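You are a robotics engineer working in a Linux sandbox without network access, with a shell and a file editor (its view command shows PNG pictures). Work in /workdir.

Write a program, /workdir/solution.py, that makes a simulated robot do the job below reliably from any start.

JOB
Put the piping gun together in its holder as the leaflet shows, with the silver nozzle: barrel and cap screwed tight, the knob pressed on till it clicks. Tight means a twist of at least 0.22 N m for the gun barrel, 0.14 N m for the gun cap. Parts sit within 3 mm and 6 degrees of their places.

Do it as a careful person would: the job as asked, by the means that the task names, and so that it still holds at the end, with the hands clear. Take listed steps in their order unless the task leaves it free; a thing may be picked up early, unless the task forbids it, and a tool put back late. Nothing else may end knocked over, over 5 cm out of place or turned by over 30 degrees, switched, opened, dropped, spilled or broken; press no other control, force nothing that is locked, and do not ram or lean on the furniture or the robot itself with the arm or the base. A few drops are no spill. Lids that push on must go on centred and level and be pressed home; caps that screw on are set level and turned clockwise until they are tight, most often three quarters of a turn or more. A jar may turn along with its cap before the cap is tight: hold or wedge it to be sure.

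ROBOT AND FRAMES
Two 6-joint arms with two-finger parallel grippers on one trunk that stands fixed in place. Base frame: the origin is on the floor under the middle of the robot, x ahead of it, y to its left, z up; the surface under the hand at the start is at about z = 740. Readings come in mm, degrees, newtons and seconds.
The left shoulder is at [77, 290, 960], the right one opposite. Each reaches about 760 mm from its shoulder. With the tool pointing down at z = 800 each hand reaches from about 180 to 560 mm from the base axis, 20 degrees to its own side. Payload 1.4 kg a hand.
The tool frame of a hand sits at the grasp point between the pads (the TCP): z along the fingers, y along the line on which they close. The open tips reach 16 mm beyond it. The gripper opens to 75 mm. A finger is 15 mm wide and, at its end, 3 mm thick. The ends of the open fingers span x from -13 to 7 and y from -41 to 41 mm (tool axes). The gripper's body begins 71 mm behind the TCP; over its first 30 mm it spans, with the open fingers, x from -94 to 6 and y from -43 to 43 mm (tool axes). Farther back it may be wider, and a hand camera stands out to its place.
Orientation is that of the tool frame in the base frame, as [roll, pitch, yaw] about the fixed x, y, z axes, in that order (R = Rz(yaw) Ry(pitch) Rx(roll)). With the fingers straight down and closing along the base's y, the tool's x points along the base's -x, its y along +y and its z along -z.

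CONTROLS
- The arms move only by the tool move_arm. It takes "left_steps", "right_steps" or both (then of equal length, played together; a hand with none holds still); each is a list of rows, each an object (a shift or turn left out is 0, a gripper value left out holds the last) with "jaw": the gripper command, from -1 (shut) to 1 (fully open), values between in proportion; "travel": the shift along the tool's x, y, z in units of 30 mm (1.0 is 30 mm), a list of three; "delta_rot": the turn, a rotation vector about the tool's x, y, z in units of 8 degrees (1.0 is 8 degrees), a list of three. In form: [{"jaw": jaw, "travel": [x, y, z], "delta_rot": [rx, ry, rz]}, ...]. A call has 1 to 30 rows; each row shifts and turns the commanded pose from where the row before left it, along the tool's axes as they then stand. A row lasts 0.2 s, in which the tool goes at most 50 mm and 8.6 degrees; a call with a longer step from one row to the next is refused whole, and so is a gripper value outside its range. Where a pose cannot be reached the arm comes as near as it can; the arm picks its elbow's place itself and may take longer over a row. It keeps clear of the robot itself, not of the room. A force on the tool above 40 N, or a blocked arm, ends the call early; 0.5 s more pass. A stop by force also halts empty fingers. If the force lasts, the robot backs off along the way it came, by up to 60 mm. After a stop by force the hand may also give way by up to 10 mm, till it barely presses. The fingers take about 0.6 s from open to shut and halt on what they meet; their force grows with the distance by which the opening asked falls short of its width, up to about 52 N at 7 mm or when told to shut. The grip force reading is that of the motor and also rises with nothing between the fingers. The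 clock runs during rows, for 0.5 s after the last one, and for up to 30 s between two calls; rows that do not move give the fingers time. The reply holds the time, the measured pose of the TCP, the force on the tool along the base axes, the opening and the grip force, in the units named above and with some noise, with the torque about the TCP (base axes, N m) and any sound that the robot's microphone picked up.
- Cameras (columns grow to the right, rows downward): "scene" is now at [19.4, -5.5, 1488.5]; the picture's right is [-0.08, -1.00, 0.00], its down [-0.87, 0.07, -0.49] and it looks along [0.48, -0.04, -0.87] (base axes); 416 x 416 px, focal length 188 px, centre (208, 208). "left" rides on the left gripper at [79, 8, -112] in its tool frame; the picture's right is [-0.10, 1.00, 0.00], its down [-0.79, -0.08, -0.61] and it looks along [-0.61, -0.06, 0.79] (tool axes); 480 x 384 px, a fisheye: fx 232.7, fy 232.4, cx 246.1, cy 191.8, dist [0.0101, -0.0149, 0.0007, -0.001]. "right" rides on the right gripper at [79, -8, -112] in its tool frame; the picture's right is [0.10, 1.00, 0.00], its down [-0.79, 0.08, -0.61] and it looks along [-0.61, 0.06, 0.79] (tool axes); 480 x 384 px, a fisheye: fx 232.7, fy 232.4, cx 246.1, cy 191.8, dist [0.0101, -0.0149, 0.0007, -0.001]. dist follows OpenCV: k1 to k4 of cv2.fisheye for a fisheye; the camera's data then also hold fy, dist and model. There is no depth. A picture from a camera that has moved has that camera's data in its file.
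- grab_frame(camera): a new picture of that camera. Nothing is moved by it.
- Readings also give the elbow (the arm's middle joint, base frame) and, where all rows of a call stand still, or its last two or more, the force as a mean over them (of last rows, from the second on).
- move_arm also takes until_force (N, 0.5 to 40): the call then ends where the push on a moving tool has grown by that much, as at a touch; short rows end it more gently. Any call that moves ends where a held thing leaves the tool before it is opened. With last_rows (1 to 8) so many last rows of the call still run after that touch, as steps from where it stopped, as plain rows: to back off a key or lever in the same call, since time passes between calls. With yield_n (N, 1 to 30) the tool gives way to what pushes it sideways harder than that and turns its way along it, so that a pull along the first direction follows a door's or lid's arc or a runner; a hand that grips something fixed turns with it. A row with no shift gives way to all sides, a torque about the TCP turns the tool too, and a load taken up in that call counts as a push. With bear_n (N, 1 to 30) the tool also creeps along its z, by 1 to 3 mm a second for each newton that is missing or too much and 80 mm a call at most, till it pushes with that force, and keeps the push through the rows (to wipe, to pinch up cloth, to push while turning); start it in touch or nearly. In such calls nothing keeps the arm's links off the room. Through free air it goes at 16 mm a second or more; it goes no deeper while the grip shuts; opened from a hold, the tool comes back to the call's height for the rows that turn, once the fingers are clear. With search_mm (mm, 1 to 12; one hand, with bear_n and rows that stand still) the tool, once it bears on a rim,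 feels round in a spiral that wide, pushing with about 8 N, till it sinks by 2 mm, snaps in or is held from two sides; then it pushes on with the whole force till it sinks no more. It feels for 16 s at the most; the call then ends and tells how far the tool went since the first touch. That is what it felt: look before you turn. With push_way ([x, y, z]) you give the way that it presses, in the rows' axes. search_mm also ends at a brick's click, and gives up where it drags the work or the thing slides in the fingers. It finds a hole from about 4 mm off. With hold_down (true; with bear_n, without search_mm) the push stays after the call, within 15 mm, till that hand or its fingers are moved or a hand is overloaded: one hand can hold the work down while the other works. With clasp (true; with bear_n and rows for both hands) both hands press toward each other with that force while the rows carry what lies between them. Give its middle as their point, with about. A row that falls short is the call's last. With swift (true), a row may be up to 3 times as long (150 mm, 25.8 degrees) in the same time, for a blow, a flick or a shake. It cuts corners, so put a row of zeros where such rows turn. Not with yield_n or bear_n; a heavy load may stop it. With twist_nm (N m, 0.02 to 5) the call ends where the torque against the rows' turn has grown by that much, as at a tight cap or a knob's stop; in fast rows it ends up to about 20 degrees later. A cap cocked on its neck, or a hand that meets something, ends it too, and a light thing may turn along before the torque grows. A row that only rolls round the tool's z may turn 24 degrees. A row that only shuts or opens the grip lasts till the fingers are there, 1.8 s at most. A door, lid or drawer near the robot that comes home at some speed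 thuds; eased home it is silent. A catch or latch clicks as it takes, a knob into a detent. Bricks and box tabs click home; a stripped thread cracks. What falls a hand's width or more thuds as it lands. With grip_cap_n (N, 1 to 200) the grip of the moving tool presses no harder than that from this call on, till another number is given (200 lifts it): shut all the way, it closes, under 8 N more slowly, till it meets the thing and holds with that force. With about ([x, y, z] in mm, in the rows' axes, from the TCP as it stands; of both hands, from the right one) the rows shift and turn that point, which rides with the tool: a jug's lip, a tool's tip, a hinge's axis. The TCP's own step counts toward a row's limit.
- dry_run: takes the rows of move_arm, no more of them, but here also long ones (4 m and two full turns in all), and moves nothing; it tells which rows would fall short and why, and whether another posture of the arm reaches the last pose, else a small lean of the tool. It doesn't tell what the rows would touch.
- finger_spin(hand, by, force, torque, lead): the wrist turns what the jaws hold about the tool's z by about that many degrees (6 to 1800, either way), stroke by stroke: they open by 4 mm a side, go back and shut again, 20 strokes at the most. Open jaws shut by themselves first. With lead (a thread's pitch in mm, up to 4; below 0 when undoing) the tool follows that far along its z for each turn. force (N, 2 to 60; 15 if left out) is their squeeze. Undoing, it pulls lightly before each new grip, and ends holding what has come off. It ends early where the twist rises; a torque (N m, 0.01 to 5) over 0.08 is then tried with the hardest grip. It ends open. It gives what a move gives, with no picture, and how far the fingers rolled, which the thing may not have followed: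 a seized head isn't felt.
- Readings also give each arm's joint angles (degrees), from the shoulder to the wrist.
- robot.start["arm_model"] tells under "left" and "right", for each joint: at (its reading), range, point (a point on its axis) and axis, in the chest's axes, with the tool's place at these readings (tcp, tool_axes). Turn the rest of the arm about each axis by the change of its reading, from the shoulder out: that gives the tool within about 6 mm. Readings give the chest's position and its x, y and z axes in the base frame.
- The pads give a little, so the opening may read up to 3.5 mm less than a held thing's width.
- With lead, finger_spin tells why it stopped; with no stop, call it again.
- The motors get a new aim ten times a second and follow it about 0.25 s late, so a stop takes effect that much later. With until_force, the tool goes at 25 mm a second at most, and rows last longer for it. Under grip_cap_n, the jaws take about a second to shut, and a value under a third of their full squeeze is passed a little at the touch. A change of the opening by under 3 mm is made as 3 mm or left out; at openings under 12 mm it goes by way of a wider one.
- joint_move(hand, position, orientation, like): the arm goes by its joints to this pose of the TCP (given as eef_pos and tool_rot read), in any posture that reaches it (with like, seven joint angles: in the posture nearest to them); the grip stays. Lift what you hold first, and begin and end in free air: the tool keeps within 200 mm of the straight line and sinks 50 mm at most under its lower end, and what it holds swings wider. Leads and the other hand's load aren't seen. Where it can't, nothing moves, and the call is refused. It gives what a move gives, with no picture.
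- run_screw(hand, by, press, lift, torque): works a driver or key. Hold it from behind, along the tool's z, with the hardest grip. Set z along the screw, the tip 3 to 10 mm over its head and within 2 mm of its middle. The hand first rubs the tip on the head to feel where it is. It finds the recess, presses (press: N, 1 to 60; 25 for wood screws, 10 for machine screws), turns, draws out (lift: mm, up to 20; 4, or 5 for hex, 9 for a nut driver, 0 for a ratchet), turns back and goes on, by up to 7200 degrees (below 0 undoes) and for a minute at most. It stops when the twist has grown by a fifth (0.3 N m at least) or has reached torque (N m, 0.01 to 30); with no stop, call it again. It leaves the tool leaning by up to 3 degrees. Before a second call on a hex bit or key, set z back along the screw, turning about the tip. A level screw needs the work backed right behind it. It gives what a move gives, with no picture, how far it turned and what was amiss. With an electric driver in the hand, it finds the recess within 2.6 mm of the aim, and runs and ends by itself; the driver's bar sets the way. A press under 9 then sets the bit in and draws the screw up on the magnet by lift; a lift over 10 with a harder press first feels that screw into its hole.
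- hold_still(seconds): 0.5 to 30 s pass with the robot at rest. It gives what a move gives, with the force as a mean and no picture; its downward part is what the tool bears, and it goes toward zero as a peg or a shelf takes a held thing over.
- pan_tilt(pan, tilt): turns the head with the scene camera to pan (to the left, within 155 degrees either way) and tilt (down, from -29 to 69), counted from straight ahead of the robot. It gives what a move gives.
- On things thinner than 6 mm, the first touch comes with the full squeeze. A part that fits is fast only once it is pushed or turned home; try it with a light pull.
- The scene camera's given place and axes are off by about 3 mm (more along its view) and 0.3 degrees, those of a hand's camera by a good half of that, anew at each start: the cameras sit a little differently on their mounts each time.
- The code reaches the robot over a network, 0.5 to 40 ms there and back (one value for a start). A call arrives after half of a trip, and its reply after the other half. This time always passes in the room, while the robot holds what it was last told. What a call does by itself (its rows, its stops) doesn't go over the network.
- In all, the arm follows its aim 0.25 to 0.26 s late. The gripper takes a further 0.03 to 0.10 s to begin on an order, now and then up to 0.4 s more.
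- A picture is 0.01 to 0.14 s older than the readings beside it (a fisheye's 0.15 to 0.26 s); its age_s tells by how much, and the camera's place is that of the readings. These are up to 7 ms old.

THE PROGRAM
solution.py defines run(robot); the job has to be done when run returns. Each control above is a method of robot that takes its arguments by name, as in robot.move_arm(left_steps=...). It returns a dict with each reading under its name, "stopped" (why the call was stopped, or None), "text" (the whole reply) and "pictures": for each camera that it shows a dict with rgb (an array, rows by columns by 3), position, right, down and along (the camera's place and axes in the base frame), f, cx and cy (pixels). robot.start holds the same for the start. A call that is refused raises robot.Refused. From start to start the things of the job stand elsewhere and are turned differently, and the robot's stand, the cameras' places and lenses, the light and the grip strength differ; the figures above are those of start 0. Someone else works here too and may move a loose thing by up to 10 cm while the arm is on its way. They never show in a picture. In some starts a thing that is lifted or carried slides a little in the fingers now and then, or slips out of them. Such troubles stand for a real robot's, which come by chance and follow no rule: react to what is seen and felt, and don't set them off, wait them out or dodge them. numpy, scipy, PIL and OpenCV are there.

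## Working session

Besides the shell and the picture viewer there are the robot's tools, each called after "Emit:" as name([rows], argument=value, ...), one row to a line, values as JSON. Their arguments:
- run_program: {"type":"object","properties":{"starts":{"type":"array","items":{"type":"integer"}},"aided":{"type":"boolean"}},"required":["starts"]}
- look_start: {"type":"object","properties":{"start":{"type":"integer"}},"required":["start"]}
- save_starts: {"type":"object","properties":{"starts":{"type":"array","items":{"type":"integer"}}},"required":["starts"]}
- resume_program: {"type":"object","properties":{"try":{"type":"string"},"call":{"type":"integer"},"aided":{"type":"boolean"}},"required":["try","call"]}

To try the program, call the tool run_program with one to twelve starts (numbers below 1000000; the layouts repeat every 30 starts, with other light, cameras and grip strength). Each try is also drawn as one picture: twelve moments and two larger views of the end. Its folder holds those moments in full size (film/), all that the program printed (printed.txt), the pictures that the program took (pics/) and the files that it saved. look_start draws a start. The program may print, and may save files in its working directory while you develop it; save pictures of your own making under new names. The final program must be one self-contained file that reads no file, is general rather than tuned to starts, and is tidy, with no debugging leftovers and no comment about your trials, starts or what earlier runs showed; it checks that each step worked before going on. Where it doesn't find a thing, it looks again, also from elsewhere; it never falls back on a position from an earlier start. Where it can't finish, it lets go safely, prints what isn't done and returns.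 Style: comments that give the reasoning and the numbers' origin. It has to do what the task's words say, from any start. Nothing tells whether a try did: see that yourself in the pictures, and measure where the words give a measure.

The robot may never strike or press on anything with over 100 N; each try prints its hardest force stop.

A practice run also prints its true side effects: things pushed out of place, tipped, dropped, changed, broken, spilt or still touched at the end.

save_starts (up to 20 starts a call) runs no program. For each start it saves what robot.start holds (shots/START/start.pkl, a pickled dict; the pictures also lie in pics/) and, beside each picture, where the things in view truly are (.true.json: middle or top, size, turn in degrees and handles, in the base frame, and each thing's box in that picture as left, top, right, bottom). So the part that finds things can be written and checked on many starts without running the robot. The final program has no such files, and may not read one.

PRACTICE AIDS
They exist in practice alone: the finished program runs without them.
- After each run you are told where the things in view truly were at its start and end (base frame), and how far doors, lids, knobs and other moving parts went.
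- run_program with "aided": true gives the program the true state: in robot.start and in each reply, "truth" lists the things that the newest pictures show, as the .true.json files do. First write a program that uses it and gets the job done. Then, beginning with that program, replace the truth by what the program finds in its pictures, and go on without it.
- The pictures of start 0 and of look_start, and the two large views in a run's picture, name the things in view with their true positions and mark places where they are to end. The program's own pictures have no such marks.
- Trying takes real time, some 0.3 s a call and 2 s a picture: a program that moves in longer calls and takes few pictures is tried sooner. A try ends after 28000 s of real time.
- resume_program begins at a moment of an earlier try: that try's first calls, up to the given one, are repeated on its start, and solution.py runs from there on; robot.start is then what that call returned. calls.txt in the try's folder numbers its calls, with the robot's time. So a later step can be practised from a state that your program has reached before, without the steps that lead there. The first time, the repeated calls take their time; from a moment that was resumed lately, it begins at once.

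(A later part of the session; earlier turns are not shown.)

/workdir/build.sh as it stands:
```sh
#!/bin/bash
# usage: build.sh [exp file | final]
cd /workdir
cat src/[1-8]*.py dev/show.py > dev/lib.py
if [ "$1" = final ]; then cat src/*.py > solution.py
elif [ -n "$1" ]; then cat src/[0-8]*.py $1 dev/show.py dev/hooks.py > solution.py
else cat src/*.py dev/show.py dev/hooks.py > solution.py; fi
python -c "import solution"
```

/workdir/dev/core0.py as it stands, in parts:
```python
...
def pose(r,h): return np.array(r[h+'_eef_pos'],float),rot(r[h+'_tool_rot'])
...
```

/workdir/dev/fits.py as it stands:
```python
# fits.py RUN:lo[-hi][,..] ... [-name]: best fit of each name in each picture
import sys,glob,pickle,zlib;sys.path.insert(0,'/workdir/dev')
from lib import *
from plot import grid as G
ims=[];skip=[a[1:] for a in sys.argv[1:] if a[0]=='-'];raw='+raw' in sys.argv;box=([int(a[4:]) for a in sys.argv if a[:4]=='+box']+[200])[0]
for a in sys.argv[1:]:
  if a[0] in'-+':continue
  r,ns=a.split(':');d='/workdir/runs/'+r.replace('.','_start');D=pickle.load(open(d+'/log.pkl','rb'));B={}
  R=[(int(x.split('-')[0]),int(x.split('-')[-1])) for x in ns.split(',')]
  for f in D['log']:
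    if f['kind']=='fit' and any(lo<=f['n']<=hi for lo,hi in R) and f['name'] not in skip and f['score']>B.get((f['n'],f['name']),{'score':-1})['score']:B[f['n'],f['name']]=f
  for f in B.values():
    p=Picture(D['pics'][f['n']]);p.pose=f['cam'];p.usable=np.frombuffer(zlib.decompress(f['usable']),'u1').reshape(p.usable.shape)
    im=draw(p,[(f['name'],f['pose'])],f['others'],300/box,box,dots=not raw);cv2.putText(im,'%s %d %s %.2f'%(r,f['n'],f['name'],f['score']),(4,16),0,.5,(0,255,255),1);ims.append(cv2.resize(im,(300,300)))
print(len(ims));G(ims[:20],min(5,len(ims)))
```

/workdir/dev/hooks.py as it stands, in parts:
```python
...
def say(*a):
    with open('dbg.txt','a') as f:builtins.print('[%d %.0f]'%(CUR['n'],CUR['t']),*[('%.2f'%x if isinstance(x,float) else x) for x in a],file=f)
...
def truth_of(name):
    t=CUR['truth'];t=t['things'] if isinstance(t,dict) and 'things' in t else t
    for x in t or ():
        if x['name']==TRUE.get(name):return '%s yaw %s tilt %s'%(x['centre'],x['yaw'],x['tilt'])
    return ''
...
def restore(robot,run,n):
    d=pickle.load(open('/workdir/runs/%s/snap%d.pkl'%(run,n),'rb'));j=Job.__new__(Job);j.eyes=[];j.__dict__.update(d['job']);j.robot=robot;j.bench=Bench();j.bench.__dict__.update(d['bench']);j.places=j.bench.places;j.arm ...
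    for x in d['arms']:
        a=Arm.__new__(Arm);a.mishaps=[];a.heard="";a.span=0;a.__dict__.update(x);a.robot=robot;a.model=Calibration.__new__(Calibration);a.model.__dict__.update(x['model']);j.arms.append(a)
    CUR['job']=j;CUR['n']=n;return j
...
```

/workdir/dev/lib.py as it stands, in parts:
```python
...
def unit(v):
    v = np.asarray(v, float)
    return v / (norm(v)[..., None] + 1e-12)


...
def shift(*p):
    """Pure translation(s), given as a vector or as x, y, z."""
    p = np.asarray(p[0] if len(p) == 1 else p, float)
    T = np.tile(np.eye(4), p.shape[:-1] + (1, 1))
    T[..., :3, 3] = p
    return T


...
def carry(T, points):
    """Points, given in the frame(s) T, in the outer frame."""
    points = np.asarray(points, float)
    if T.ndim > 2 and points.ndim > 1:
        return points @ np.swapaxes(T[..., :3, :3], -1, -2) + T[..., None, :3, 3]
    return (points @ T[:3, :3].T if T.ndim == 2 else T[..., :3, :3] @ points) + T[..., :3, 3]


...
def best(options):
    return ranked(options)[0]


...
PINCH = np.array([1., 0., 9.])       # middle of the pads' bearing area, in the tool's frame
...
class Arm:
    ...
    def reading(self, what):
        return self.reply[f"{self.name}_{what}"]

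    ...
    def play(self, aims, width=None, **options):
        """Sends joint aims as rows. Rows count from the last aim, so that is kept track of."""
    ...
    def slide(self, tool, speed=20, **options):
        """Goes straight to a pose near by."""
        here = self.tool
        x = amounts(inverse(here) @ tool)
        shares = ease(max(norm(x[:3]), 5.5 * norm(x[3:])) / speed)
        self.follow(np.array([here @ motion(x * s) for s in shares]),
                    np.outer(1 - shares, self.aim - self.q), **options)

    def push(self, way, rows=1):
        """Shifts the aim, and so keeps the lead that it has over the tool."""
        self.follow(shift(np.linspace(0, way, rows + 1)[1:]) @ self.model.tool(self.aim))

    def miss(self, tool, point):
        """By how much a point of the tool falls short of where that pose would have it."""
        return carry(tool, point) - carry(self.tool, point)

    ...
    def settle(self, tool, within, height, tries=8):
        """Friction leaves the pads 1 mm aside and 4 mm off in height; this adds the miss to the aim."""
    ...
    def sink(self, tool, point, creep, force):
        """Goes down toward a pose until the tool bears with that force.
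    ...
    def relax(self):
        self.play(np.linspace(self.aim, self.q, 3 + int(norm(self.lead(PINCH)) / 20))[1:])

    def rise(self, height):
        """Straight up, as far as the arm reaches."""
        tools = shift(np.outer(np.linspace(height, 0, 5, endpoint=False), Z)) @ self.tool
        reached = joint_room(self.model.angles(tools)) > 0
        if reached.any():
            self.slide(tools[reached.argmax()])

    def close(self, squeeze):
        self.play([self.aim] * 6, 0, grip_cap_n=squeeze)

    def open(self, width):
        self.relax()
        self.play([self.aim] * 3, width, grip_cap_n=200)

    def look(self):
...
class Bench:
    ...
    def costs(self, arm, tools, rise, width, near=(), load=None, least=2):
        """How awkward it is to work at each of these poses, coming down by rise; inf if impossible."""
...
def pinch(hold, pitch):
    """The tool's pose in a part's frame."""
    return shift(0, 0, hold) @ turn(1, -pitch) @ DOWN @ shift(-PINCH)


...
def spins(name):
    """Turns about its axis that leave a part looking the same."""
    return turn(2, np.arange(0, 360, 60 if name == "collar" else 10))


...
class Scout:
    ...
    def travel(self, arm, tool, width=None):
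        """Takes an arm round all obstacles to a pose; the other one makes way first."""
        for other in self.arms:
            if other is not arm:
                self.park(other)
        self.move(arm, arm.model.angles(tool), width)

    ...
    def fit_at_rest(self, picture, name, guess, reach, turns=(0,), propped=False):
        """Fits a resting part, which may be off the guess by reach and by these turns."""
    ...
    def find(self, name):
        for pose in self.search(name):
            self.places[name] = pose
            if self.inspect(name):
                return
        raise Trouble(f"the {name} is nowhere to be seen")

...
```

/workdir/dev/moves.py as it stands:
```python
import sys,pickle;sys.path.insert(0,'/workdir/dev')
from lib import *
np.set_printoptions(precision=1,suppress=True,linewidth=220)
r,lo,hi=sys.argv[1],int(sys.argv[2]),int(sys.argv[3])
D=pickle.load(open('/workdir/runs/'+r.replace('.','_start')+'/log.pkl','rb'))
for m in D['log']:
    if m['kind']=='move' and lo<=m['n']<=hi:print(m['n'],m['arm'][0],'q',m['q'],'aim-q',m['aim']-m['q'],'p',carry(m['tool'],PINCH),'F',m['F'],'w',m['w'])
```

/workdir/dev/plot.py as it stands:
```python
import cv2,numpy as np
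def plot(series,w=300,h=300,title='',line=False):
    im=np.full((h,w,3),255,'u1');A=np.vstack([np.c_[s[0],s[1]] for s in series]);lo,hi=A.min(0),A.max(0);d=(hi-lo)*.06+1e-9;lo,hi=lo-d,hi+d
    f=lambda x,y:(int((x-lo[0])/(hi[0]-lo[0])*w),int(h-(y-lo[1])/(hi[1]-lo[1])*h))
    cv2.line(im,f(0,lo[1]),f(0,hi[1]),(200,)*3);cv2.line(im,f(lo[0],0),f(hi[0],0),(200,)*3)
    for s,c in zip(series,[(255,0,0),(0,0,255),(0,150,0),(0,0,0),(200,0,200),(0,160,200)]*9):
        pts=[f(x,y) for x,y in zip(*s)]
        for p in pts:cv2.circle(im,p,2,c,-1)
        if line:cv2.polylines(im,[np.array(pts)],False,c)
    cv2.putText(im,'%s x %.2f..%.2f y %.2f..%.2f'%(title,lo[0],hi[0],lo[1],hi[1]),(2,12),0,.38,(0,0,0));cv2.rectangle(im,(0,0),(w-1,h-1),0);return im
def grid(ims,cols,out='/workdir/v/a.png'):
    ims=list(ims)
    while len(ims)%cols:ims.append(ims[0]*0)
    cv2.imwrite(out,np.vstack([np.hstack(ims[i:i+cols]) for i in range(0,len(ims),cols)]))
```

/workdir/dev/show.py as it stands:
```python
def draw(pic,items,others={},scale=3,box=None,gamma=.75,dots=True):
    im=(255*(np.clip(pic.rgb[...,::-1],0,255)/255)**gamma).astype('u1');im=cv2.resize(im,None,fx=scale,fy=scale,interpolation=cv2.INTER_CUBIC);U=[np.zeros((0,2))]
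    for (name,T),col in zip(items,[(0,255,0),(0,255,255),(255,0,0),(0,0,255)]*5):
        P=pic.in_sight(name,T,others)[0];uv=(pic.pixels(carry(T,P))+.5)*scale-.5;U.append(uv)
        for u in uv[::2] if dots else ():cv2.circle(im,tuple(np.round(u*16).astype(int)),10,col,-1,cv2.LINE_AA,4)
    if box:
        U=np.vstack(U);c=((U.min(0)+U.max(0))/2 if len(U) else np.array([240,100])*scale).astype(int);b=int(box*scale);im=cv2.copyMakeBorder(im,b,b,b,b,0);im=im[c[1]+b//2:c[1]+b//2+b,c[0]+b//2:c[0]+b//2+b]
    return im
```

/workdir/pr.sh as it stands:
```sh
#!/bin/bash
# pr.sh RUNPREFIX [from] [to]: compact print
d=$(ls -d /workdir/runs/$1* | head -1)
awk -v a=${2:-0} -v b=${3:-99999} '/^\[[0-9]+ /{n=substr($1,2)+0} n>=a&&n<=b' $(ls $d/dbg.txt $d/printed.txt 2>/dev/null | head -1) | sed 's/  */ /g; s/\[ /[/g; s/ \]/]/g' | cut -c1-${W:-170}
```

Emit:
resume_program(try="035_start234", call=151, aided=true)

```text
start 234: the program ran to its end; ended at 463 s after 145 calls; force stops 0; side effects: none; picture: runs/037_start234/film.png
truly, at the start (base frame, mm): gun collar middle [350.0, 237.0, 752.0], turned -153.0 degrees; round nozzle middle [583.0, 286.0, 757.0], turned 93.0 degrees; gun plunger middle [362.0, -113.0, 807.0], turned 99.0 degrees; dose sleeve middle [487.0, -20.0, 751.0], turned 136.0 degrees; gun barrel middle [372.0, 5.0, 760.0], turned 131.0 degrees; gun cap middle [582.0, 133.0, 749.0], turned -127.0 degrees; gun knob middle [572.0, -76.0, 752.0], turned -161.0 degrees; star nozzle middle [475.0, 254.0, 762.0], turned -90.0 degrees; nozzle block middle [475.0, 290.0, 750.0], turned -90.0 degrees
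truly, at the end (base frame, mm): gun collar middle [485.0, 99.0, 802.0], turned -150.0 degrees; round nozzle middle [692.0, 253.0, 757.0], turned 125.0 degrees; gun plunger middle [362.0, -113.0, 807.0], turned 99.0 degrees; gun barrel middle [372.0, 5.0, 760.0], turned 131.0 degrees; gun cap middle [582.0, 133.0, 749.0], turned -127.0 degrees; gun knob middle [572.0, -76.0, 752.0], turned -161.0 degrees; mill crank middle [390.0, 590.0, 749.0], turned 0.0 degrees; thumb nut middle [380.0, 675.0, 748.0], turned -90.0 degrees; long shaft roller middle [503.0, 632.0, 770.0], turned 16.0 degrees; nozzle block middle [475.0, 290.0, 750.0], turned -90.0 degrees; star nozzle middle [475.0, 254.0, 762.0], turned -90.0 degrees; roller rest middle [545.0, 655.0, 747.0], turned -90.0 degrees; short shaft roller middle [587.0, 655.0, 770.0], turned 1.0 degrees
170 Trouble: stopped in row 4 (left hand): the held thing left the tool; the commanded pose is now the measured one.
195 Trouble: stopped in row 4 (left hand): the held thing left the tool; the commanded pose is now the measured one.
219 Trouble: stopped in row 4 (left hand): the held thing left the tool; the commanded pose is now the measured one.
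242 Trouble: stopped in row 4 (left hand): the held thing left the tool; the commanded pose is now the measured one.
266 Trouble: stopped in row 4 (left hand): the held thing left the tool; the commanded pose is now the measured one.
292 Trouble: the fingers have not got the nozzle.
```

```bash
cd /workdir; W=150 ./pr.sh 036_start239 192 224 | grep -v "SNAP\|around\|> add\|< add\|find\|survey\|< pick\|!!" | head -18; python dev/moves.py 036.239 200 211 | cut -c1-150; python dev/fits.py 036.239:198-204 -holder +raw
```

```text
[193 305] recognise nozzle [331.4 62.9 751.9] tilt 67 head 178 truth [326.0, 63.0, 757.0] yaw 143.0 tilt 180
[196 308] recognise nozzle [327.5 63.6 756.6] tilt 180 head -142 truth [326.0, 63.0, 757.0] yaw 143.0 tilt 180
[199 312] recognise nozzle [327.3 63.2 756.5] tilt 180 head -114 truth [326.0, 63.0, 757.0] yaw 143.0 tilt 180
[199 312] < inspect True
[199 312] > pick nozzle
[203 327] fit nozzle 0.69 d [-0.43 0.38 0.64 0.02 -0.02 -0.01] mid [325.8 61.6 755.9] tilt 179.9 [326.0, 63.0, 757.0] yaw 143.0 tilt 180
[206 330] fit nozzle 0.64 d [-2.22 1.9 0.29 0. -0.04 -0.01] mid [326. 61.5 755.6] tilt 179.9 [326.0, 63.0, 757.0] yaw 143.0 tilt 180
[209 336] PRINT Trouble: stopped in row 4 (right hand): the held thing left the tool; the commanded pose is now the measured one.
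[209 336] > recover nozzle
[218 350] > inspect nozzle
[221 357] recognise nozzle [324.1 61.3 757.4] tilt 180 head -18 truth [324.0, 61.0, 757.0] yaw 148.0 tilt 180
[224 361] recognise nozzle [326. 61.4 756.2] tilt 180 head -66 truth [324.0, 61.0, 757.0] yaw 148.0 tilt 180
[224 361] < inspect True
[224 361] > pick nozzle
200 l q [-49.5   0.1 100.1  69.9  90.1  -0.1] aim-q [-0.5 -0.1 -0.1  0.1 -0.1  0.1] p [244.2 495.2 979.9] F [-0.1, 0.1, -0.2] w 74.5
201 r q [ 59.6  24.1 125.1 -16.6 104.8  16.5] aim-q [ 0.1  0.3  0.1 -0.4  0.3 -0.1] p [327.3  63.2 805.6] F [0.4, 0.1, 0.2] w 60.9
204 r q [ 59.7  28.7 126.9 -23.3 104.9  16.5] aim-q [ 0.2  0.3 -0.1 -0.   0.3 -0. ] p [326.3  61.7 778. ] F [-0.4, 0.6, 1.0] w 60.9
207 r q [ 59.8  32.4 127.4 -27.3 104.9  16.6] aim-q [ 0.1  0.1 -0.2  0.2  0.3 -0.1] p [325.9  61.3 758.1] F [0.0, 0.0, 0.3] w 60.9
208 r q [ 59.9  32.5 127.4 -27.6 105.3  16.6] aim-q [-0.   0.1 -0.2  0.4 -0.1 -0.1] p [325.9  62.1 758.7] F [0.2, -1.1, 2.5] w 21.0
209 r q [ 59.9  24.7 126.4 -18.1 105.2  16.9] aim-q [-0.1 -0.  -0.   0.  -0.   0.1] p [323.1  59.7 797.5] F [-1.4, -1.6, 0.5] w 0.0
210 r q [ 59.9  24.7 126.4 -18.1 105.1  16.9] aim-q [0. 0. 0. 0. 0. 0.] p [323.1  59.8 797.6] F [0.4, -0.6, -0.9] w 0.0
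211 r q [ 59.9  24.7 126.4 -18.1 105.1  16.9] aim-q [0. 0. 0. 0. 0. 0.] p [323.   59.9 797.6] F [0.5, -1.4, 0.1] w 0.0
2
```

```bash
cd /workdir; cat > exp/upt.py <<'E'


def go(job, hold, pitch, arm=None):
    job.find('nozzle');pose=job.places['nozzle'];say('POSE',pose[:3,3].round(),pose[2,2])
    if pose[2,2]>-.7:return None
    opts=[]
    for arm in job.arms:
        tools=pose@spins('nozzle')@pinch(hold,180-pitch)
        tools=np.vstack([tools,pose@spins('nozzle')@pinch(hold,pitch-180)])
        c=job.bench.costs(arm,tools,45,61,('nozzle','table'));opts.append((-c.min(),arm,tools[c.argmin()]))
    _,arm,tool=best(opts)
    job.travel(arm,shift(0,0,45)@tool,61)
    f=job.fit_at_rest(arm.look(),'nozzle',pose,6);tool=shift(((f.pose-pose)[:3,3])*[1,1,0])@tool
    arm.slide(shift(0,0,18)@tool)
    return arm,tool
def after(job,arm,tag):
    arm.look();say('RESULT',tag,arm.width,truth_of('nozzle'))
def run(robot):
    job = restore(robot,'035_start239',187)
    for sq in (2,6):
        arm,tool=go(job,14,15);arm.push(arm.miss(tool,PINCH),rows=4);arm.settle(tool,1,1.2)
        arm.play([arm.aim]*25,0,grip_cap_n=sq);say('w',arm.width,arm.reading('grip_force'))
        try:
            arm.slide(shift(0,0,12)@arm.tool,speed=4);after(job,arm,'cone %d'%sq);arm.play([arm.aim]*15);after(job,arm,'cone later %d'%sq)
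            arm.slide(tool,speed=4)
        except Trouble as e:say('RESULT cone',sq,e)
        arm.open(61);arm.rise(45)
    for pitch in (0,25):
        arm,tool=go(job,25,pitch)
        if pitch==0:arm.slide(shift(0,0,8)@tool)
        arm.sink(shift(0,0,-2)@tool,PINCH,0,2.5);say('tips',carry(arm.tool,[(7,30,16),(-2,30,16),(7,-30,16),(-2,-30,16)])[:,2])
        arm.close(20);say('w',arm.width,arm.reading('grip_force'))
        try:
            arm.relax();arm.slide(shift(0,0,15)@arm.tool,speed=6);after(job,arm,'flange %d'%pitch)
            arm.slide(shift(0,0,-14)@arm.tool,speed=4)
        except Trouble as e:say('RESULT flange',pitch,e)
        arm.open(61);arm.rise(45)
    arm,tool=go(job,-4,10);arm.play([arm.aim]*3,75);arm.slide(tool);arm.settle(tool,1.5,1)
    way=unit(tool[:3,1]*[1,1,0]);way*=np.sign(way@(job.places['nozzle']-job.places['holder'])[:3,3])
    say('tips',carry(arm.tool,[(7,37,16),(7,-37,16)])[:,2])
    for k in range(4):
        arm.push(way*(32 if k==0 else 15)+Z*(0 if k==0 else 2),rows=4);after(job,arm,'push %d'%k)
    arm.rise(45);after(job,arm,'pushed')
E
./build.sh exp/upt.py
```

```text
(no output)
```

Emit:
resume_program(try="035_start239", call=187, aided=true)

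```text
start 239: the program ran to its end; ended at 629 s after 185 calls; force stops 0; side effects: none; picture: runs/038_start239/film.png
truly, at the start (base frame, mm): gun collar middle [227.0, 260.0, 752.0], turned 168.0 degrees; round nozzle middle [269.0, 63.0, 757.0], turned 25.0 degrees; gun plunger middle [260.0, 172.0, 807.0], turned -2.0 degrees; dose sleeve middle [559.0, 140.0, 751.0], turned 56.0 degrees; gun barrel middle [457.0, 24.0, 760.0], turned -99.0 degrees; gun cap middle [448.0, -89.0, 749.0], turned 115.0 degrees; gun knob middle [519.0, -64.0, 752.0], turned -170.0 degrees; star nozzle middle [375.0, 254.0, 762.0], turned -90.0 degrees; nozzle block middle [375.0, 290.0, 750.0], turned -90.0 degrees; mill crank middle [290.0, 590.0, 749.0], turned 0.0 degrees
truly, at the end (base frame, mm): gun collar middle [385.0, 100.0, 802.0], turned 150.0 degrees; round nozzle middle [342.0, 18.0, 757.0], turned 141.0 degrees; gun plunger middle [260.0, 172.0, 807.0], turned -2.0 degrees; dose sleeve middle [559.0, 140.0, 751.0], turned 56.0 degrees; gun barrel middle [457.0, 24.0, 760.0], turned -99.0 degrees; gun cap middle [448.0, -89.0, 749.0], turned 115.0 degrees; gun knob middle [519.0, -64.0, 752.0], turned -170.0 degrees; mill crank middle [290.0, 590.0, 749.0], turned 0.0 degrees; star nozzle middle [375.0, 254.0, 762.0], turned -90.0 degrees; thumb nut middle [280.0, 675.0, 748.0], turned -90.0 degrees; nozzle block middle [375.0, 290.0, 750.0], turned -90.0 degrees; long shaft roller middle [403.0, 632.0, 770.0], turned 16.0 degrees; thumb nut middle [280.0, 735.0, 748.0], turned -90.0 degrees; leaflet middle [704.0, 21.0, 873.0], turned -95.0 degrees; roller rest middle [445.0, 655.0, 747.0], turned -90.0 degrees; short shaft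 roller middle [487.0, 655.0, 770.0], turned 1.0 degrees
```

```bash
cd /workdir; grep "RESULT\|\] w \|tips\|POSE" runs/038_start239/dbg.txt | cut -c1-150
```

```text
[199 312] POSE [328.  63. 773.] -1.00
[207 338] w 22.00 6.00
[210 340] RESULT cone 2 22.00 [324.0, 56.0, 763.0] yaw 138.0 tilt 179
[213 345] RESULT cone later 2 22.00 [324.0, 56.0, 763.0] yaw 138.0 tilt 179
[227 370] POSE [327.  58. 773.] -1.00
[235 395] w 23.10 5.30
[238 398] RESULT cone 6 23.10 [322.0, 54.0, 761.0] yaw 138.0 tilt 179
[241 402] RESULT cone later 6 23.10 [322.0, 54.0, 762.0] yaw 138.0 tilt 179
[254 431] POSE [322.  55. 774.] -1.00
[272 452] tips [738.26 738.32 738.28 738.34]
[273 456] w 37.80 16.90
[277 459] RESULT flange 0 37.80 [320.0, 57.0, 768.0] yaw 138.0 tilt 180
[299 513] POSE [322.  56. 774.] -1.00
[324 543] tips [737.82 741.62 737.86 741.66]
[325 546] w 36.80 16.40
[329 550] RESULT flange 25 36.80 [319.0, 52.0, 766.0] yaw 135.0 tilt 179
[348 599] POSE [321.  54. 774.] -1.00
[357 617] tips [769.4  769.48]
[360 620] RESULT push 0 74.90 [320.0, 54.0, 757.0] yaw 135.0 tilt 180
[363 622] RESULT push 1 74.90 [327.0, 43.0, 757.0] yaw 138.0 tilt 180
[366 624] RESULT push 2 74.90 [335.0, 30.0, 757.0] yaw 141.0 tilt 180
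[369 627] RESULT push 3 74.90 [342.0, 18.0, 757.0] yaw 141.0 tilt 180
[372 629] RESULT pushed 74.90 [342.0, 18.0, 757.0] yaw 141.0 tilt 180
```

```bash
cd /workdir && wc -l src/*.py && cat src/00_head.py src/50_arm.py
```

```text
    14 src/00_head.py
   115 src/10_geometry.py
    64 src/20_kinematics.py
   146 src/30_shapes.py
   190 src/40_camera.py
   283 src/50_arm.py
   221 src/60_survey.py
   177 src/70_bench.py
   816 src/80_job.py
    11 src/90_run.py
  2037 total
"""Puts the piping gun together in its holder, in the leaflet's order: collar, silver nozzle (tip
down), barrel (screwed tight), plunger, cap (screwed tight), green sleeve, knob (till it clicks).

The hands truly lie some millimetres and degrees from where they are read, and the parts fit within
about a millimetre. So all is measured from the holder, with the hands' own cameras:

1. The head's camera finds the holder and the loose parts by their colours and outlines.
2. Each hand looks at the holder from six sides, which calibrates its arm.
3. Each part is looked at from close by, pinched, measured in the fingers, lowered on to the gun by
   feel, fastened where that is asked, and checked in a picture before the next one is begun.

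A step that fails raises Trouble. The part is then sought afresh, wherever and however it now lies.
Lengths are in mm and angles in degrees; poses are 4 x 4 matrices, in the base frame unless told.
"""


# ---------------------------------------------------------------- one arm

STIFFNESS = np.radians([80, 80, 80, 10, 10, 10])     # N m a degree: torque over lag in a push
# What the motors do not see: give under the hand's weight (degrees a mm of lever), and gear play.
SAG = np.array([0, .11, 0, .44, .6, 0]) / 100
PLAY = np.array([.13, .03, .02, 0, .05, .06])
TRAIL, SOFT = 4., .4                 # a sinking tool trails by 4 mm; each mm more presses with 0.4 N
PINCH = np.array([1., 0., 9.])       # middle of the pads' bearing area, in the tool's frame


def ease(rows):
    """Shares of a move, row by row, that starts and ends gently and tops at 1 / rows a row."""
    count = int(rows * np.pi / 2) + 1
    return (1 - np.cos(np.pi * np.arange(1, count + 1) / count)) / 2


class Trouble(Exception):
    """A step did not work."""


class Calibration:
    """Where the hand truly is for given joint angles: a Kalman filter fed with views of the holder.

    Its state: the joints' zero errors, their errors that change from posture to posture, the
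    shoulder's misplacement and the hand camera's.
    """
    DRIFT = np.array([.05, .04, .04, .08, .08, .06])

    def __init__(self, side, mount):
        self.side, self.mount, self.shoulder = side, mount, shift(SHOULDER * [1, side, 1])
        self.state = np.zeros(24)
        self.state[[1, 16]] = .5, -.8          # the arm's root leans under its weight
        self.doubt = spread(.5, .5, .5, 3, 1, 4, *self.DRIFT, 12, 8, 4, .4, .5, .3,
                            1.5, 1.5, 1.5, .15, .15, .15)

    def allow_for(self, holder, doubt):
        """All is measured from the holder, so an error in its place is one more of the shoulder."""
        A = adjoint(inverse(self.shoulder) @ holder)
        self.doubt[12:18, 12:18] += A @ doubt @ A.T

    def age(self, travel):
        keep = np.ones(24)
        keep[6:12] = np.exp(-travel / 12)      # 12 degrees on, the posture counts as a new one
        self.state *= keep
        self.doubt *= np.outer(keep, keep)
        self.doubt[6:12, 6:12] += spread(*self.DRIFT) * (1 - keep[6] ** 2)

    def root(self):
        return self.shoulder @ motion(self.state[12:18]) @ inverse(self.shoulder)

    def errors(self, q):
        weight = carry(forward(self.side, q), (-40, 0, -90))     # the hand's centre of mass
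        levers = -np.degrees(jacobian(self.side, q, weight)[..., 2, :])
        return self.state[:6] + self.state[6:12] + SAG * levers

    def links(self, q):
        root = self.root()
        return [root @ F for F in links(self.side, q + self.errors(q))]

    def tool(self, q):
        return self.links(q)[-1]

    def angles(self, tool):
        q = joint_angles(self.side, inverse(self.root()) @ tool)
        return q - self.errors(q - self.state[:6])

    def lens(self):
        return self.mount @ motion(self.state[18:])

    def camera(self, q):
        """The camera's pose, and how it shifts and turns, in its own axes, with the state."""
        q = q + self.errors(q)
        T = forward(self.side, q) @ self.lens()
        J = np.kron(np.eye(2), T[:3, :3].T) @ jacobian(self.side, q, T[:3, 3])
        return self.root() @ T, np.hstack([J, J, adjoint(inverse(T) @ self.shoulder), np.eye(6)])

    def camera_doubt(self, q):
        J = self.camera(q)[1]
        return J @ self.doubt @ J.T + spread(.15, .15, .15, .03, .03, .03)

    def learn(self, q, camera, information):
        noise = np.linalg.inv(information + 1e-4 * np.eye(6)) + spread(.15, .15, .15, .03, .03, .03)
        before = self.state.copy()
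        for _ in range(3):
            T, J = self.camera(q)
            gain = self.doubt @ J.T @ np.linalg.inv(J @ self.doubt @ J.T + noise)
            self.state = before + gain @ (amounts(inverse(T) @ camera) + J @ (self.state - before))
        self.doubt -= gain @ J @ self.doubt


class Arm:
    def __init__(self, robot, name):
        self.robot, self.name, self.side = robot, name, SIDE[name]
        self.reply = robot.start
        self.motors = joint_angles(self.side, self.read_pose())
        self.q, self.aim = self.motors.copy(), self.motors.copy()
        self.aim_known = False
        self.model = Calibration(self.side, inverse(self.read_pose())
                                 @ camera_pose(robot.start["pictures"][name]))
        self.holds = None                      # the part in the fingers
        self.taken = self.held = None          # its pose in the tool's frame, at the grip and now
        self.span = 0.                         # its width between the pads
        self.mishaps = []                      # postures in which something went wrong
        self.heard = ""                        # the sounds during its moves

    def reading(self, what):
        return self.reply[f"{self.name}_{what}"]

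    def read_pose(self):
        R = Rotation.from_euler("xyz", self.reading("tool_rot"), degrees=True).as_matrix()
        return frame(R, self.reading("eef_pos"))

    def take_in(self, pose):
        """The pose is read finer than the joints are, so the angles are worked out from it."""
        self.motors = joint_angles(self.side, pose)
        q = np.clip(self.q, self.motors - PLAY, self.motors + PLAY)
        self.model.age(np.abs(q - self.q).max())
        self.q = q

    @property
    def tool(self):
        return self.model.tool(self.q)

    @property
    def width(self):
        return self.reading("width")

    def spans(self, width):
        """Whether the shut fingers stand that wide; the pads give by up to 3.5 mm."""
        return abs(self.width - width) < 5

    @property
    def load(self):
        """The pose of the held part."""
        return self.tool @ self.held

    def play(self, aims, width=None, **options):
        """Sends joint aims as rows. Rows count from the last aim, so that is kept track of."""
        rows, path = [], [self.aim]
        for aim, w in zip(aims, np.broadcast_to(width, len(aims))):
            x = amounts(inverse(forward(self.side, path[-1])) @ forward(self.side, aim))
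            parts = int(max(norm(x[:3]) / 47, norm(x[3:]) / 8.3)) + 1      # a row's limits: 50, 8.6
            for q in np.linspace(path[-1], aim, parts + 1)[1:]:
                x = amounts(inverse(forward(self.side, path[-1])) @ forward(self.side, q))
                rows.append({"travel": list(x[:3] / 30), "delta_rot": list(x[3:] / 8)})
                if w is not None:
                    rows[-1]["jaw"] = float(np.clip(w / 37.5 - 1, -1, 1))
                path.append(q)
        for first in range(0, len(rows), 30):
            self.reply = self.robot.move_arm(**{f"{self.name}_steps": rows[first:first + 30]}, **options)
            self.take_in(self.read_pose())
            self.heard += self.reply.get("heard", "")
            self.aim = path[min(first + 30, len(rows))]
            stop = self.reply["stopped"] or next((key for key in self.reply if "out of reach" in key), None)
            if stop:
                self.aim, self.aim_known = self.motors.copy(), False
                raise Trouble(stop)

    def anchor(self):
        """In free air: sets the aim outright, at the start and after a stop has shifted it."""
        if not self.aim_known:
            self.aim = self.motors.copy()
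            self.reply = self.robot.joint_move(
                hand=self.name, position=self.reading("eef_pos"),
                orientation=self.reading("tool_rot"), like=self.reading("joint angles"))
            self.take_in(self.read_pose())
            self.aim_known = True

    def glide(self, stops, speed=45, width=None):
        """Goes through joint postures, easing in and out of each; speed in mm (or 1/5.5 degree) a row."""
        aims = [self.aim]
        for stop in stops:
            T = forward(self.side, np.linspace(aims[-1], stop, 9))
            steps = np.array([amounts(step) for step in inverse(T[:-1]) @ T[1:]])
            size = 8 * max(norm(steps[:, :3]).max(), 5.5 * norm(steps[:, 3:]).max())
            aims += list(aims[-1] + np.outer(ease(size / speed), stop - aims[-1]))
        self.play(aims[1:] + aims[-1:], width)

    def follow(self, tools, lead=0, **options):
        """One row for each pose; lead is added to the joints' aims."""
        path = self.model.angles(tools)
        if joint_room(path).min() < -1:
            raise Trouble("the way is out of the arm's reach")
        self.play(path + lead, **options)

    def slide(self, tool, speed=20, **options):
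        """Goes straight to a pose near by."""
        here = self.tool
        x = amounts(inverse(here) @ tool)
        shares = ease(max(norm(x[:3]), 5.5 * norm(x[3:])) / speed)
        self.follow(np.array([here @ motion(x * s) for s in shares]),
                    np.outer(1 - shares, self.aim - self.q), **options)

    def push(self, way, rows=1):
        """Shifts the aim, and so keeps the lead that it has over the tool."""
        self.follow(shift(np.linspace(0, way, rows + 1)[1:]) @ self.model.tool(self.aim))

    def miss(self, tool, point):
        """By how much a point of the tool falls short of where that pose would have it."""
        return carry(tool, point) - carry(self.tool, point)

    def lead(self, point):
        return self.miss(self.model.tool(self.aim), point)

    def settle(self, tool, within, height, tries=8):
        """Friction leaves the pads 1 mm aside and 4 mm off in height; this adds the miss to the aim."""
        for _ in range(tries):
            miss = self.miss(tool, PINCH)
            if norm(miss[:2]) < within and abs(miss[2]) < height:
                return
            # Friction alone shows as 3 N upward, and takes a lead of 13 mm, at the most.
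            if self.reading("contact_force")[2] > 4.5 or norm(self.lead(PINCH)) > 18:
                if norm(miss) > 5:
                    raise Trouble("the hand meets something")
                return self.relax()
            self.push(miss * (.7, .7, .9))

    def give(self, force, point, torque=(0, 0, 0)):
        """The joint offsets with which the soft arm exerts a force (N) and a torque (N m)."""
        J = jacobian(self.side, self.q, carry(forward(self.side, self.q), point))
        return (np.degrees(J[:3].T @ force) / 1000 + J[3:].T @ torque) / STIFFNESS

    def sink(self, tool, point, creep, force):
        """Goes down toward a pose until the tool bears with that force.

        While more than creep is left, it takes small steps and steers the point. It tells the height
        that was left when the point was last within 4 mm of its line.
        """
        trim, left = self.lead(point) * (1, 1, 0), np.inf
        level = self.lead(point)[2] - self.miss(tool, point)[2]
        while True:
            miss = self.miss(tool, point)
            gap, push = -miss[2], SOFT * (-miss[2] - level - TRAIL)
            left = gap if norm(miss[:2]) < 4 else left
            deflected = gap < creep and norm(miss[:2]) > 5       # it is sliding down the outside
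            if push >= force or gap < -12 or deflected:
                return left
            if gap > creep or norm(miss[:2]) > 1.5:
                trim += miss * (.5, .5, 0)
            touches = push > .6
            step = 3.5 if touches else 1.5 if gap > creep else np.clip(gap - 3, 2.5, 14)
            level -= step
            # An aim far beyond a touch would also push sideways; that part of it goes in as a force.
            ahead = min(gap - level, TRAIL + (0 if touches else step))
            heights = gap - ahead + (0 if touches else np.linspace(step, 0, int(step / 5) + 2)[1:])
            self.follow(shift(trim + np.outer(heights, Z)) @ tool,
                        self.give(-Z * SOFT * (gap - level - ahead), point))

    def rub(self, radius):
        """Circles twice while it keeps pushing, so that a part on a rim finds its way in."""
        angles = np.linspace(0, 4 * np.pi, 17)
        ways = np.c_[np.cos(angles), np.sin(angles), 0 * angles] * radius
        self.follow(shift(np.vstack([ways, 0 * Z])) @ self.model.tool(self.aim))

    def relax(self):
        self.play(np.linspace(self.aim, self.q, 3 + int(norm(self.lead(PINCH)) / 20))[1:])

    def rise(self, height):
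        """Straight up, as far as the arm reaches."""
        tools = shift(np.outer(np.linspace(height, 0, 5, endpoint=False), Z)) @ self.tool
        reached = joint_room(self.model.angles(tools)) > 0
        if reached.any():
            self.slide(tools[reached.argmax()])

    def close(self, squeeze):
        self.play([self.aim] * 6, 0, grip_cap_n=squeeze)

    def open(self, width):
        self.relax()
        self.play([self.aim] * 3, width, grip_cap_n=200)

    def look(self):
        # The arm is 0.25 s late and the picture as old again, so it would show the arm still moving.
        self.reply = self.robot.hold_still(seconds=.5)
        if any("leant on" in key for key in self.reply):
            raise Trouble("the arm leans on something")
        picture = Picture(self.robot.grab_frame(camera=self.name)["pictures"][self.name])
        self.take_in(picture.pose @ inverse(self.model.mount))
        picture.pose = self.model.camera(self.q)[0]
        picture.hide_fingers(picture.pose @ inverse(self.model.mount), self.width)
        return picture
```

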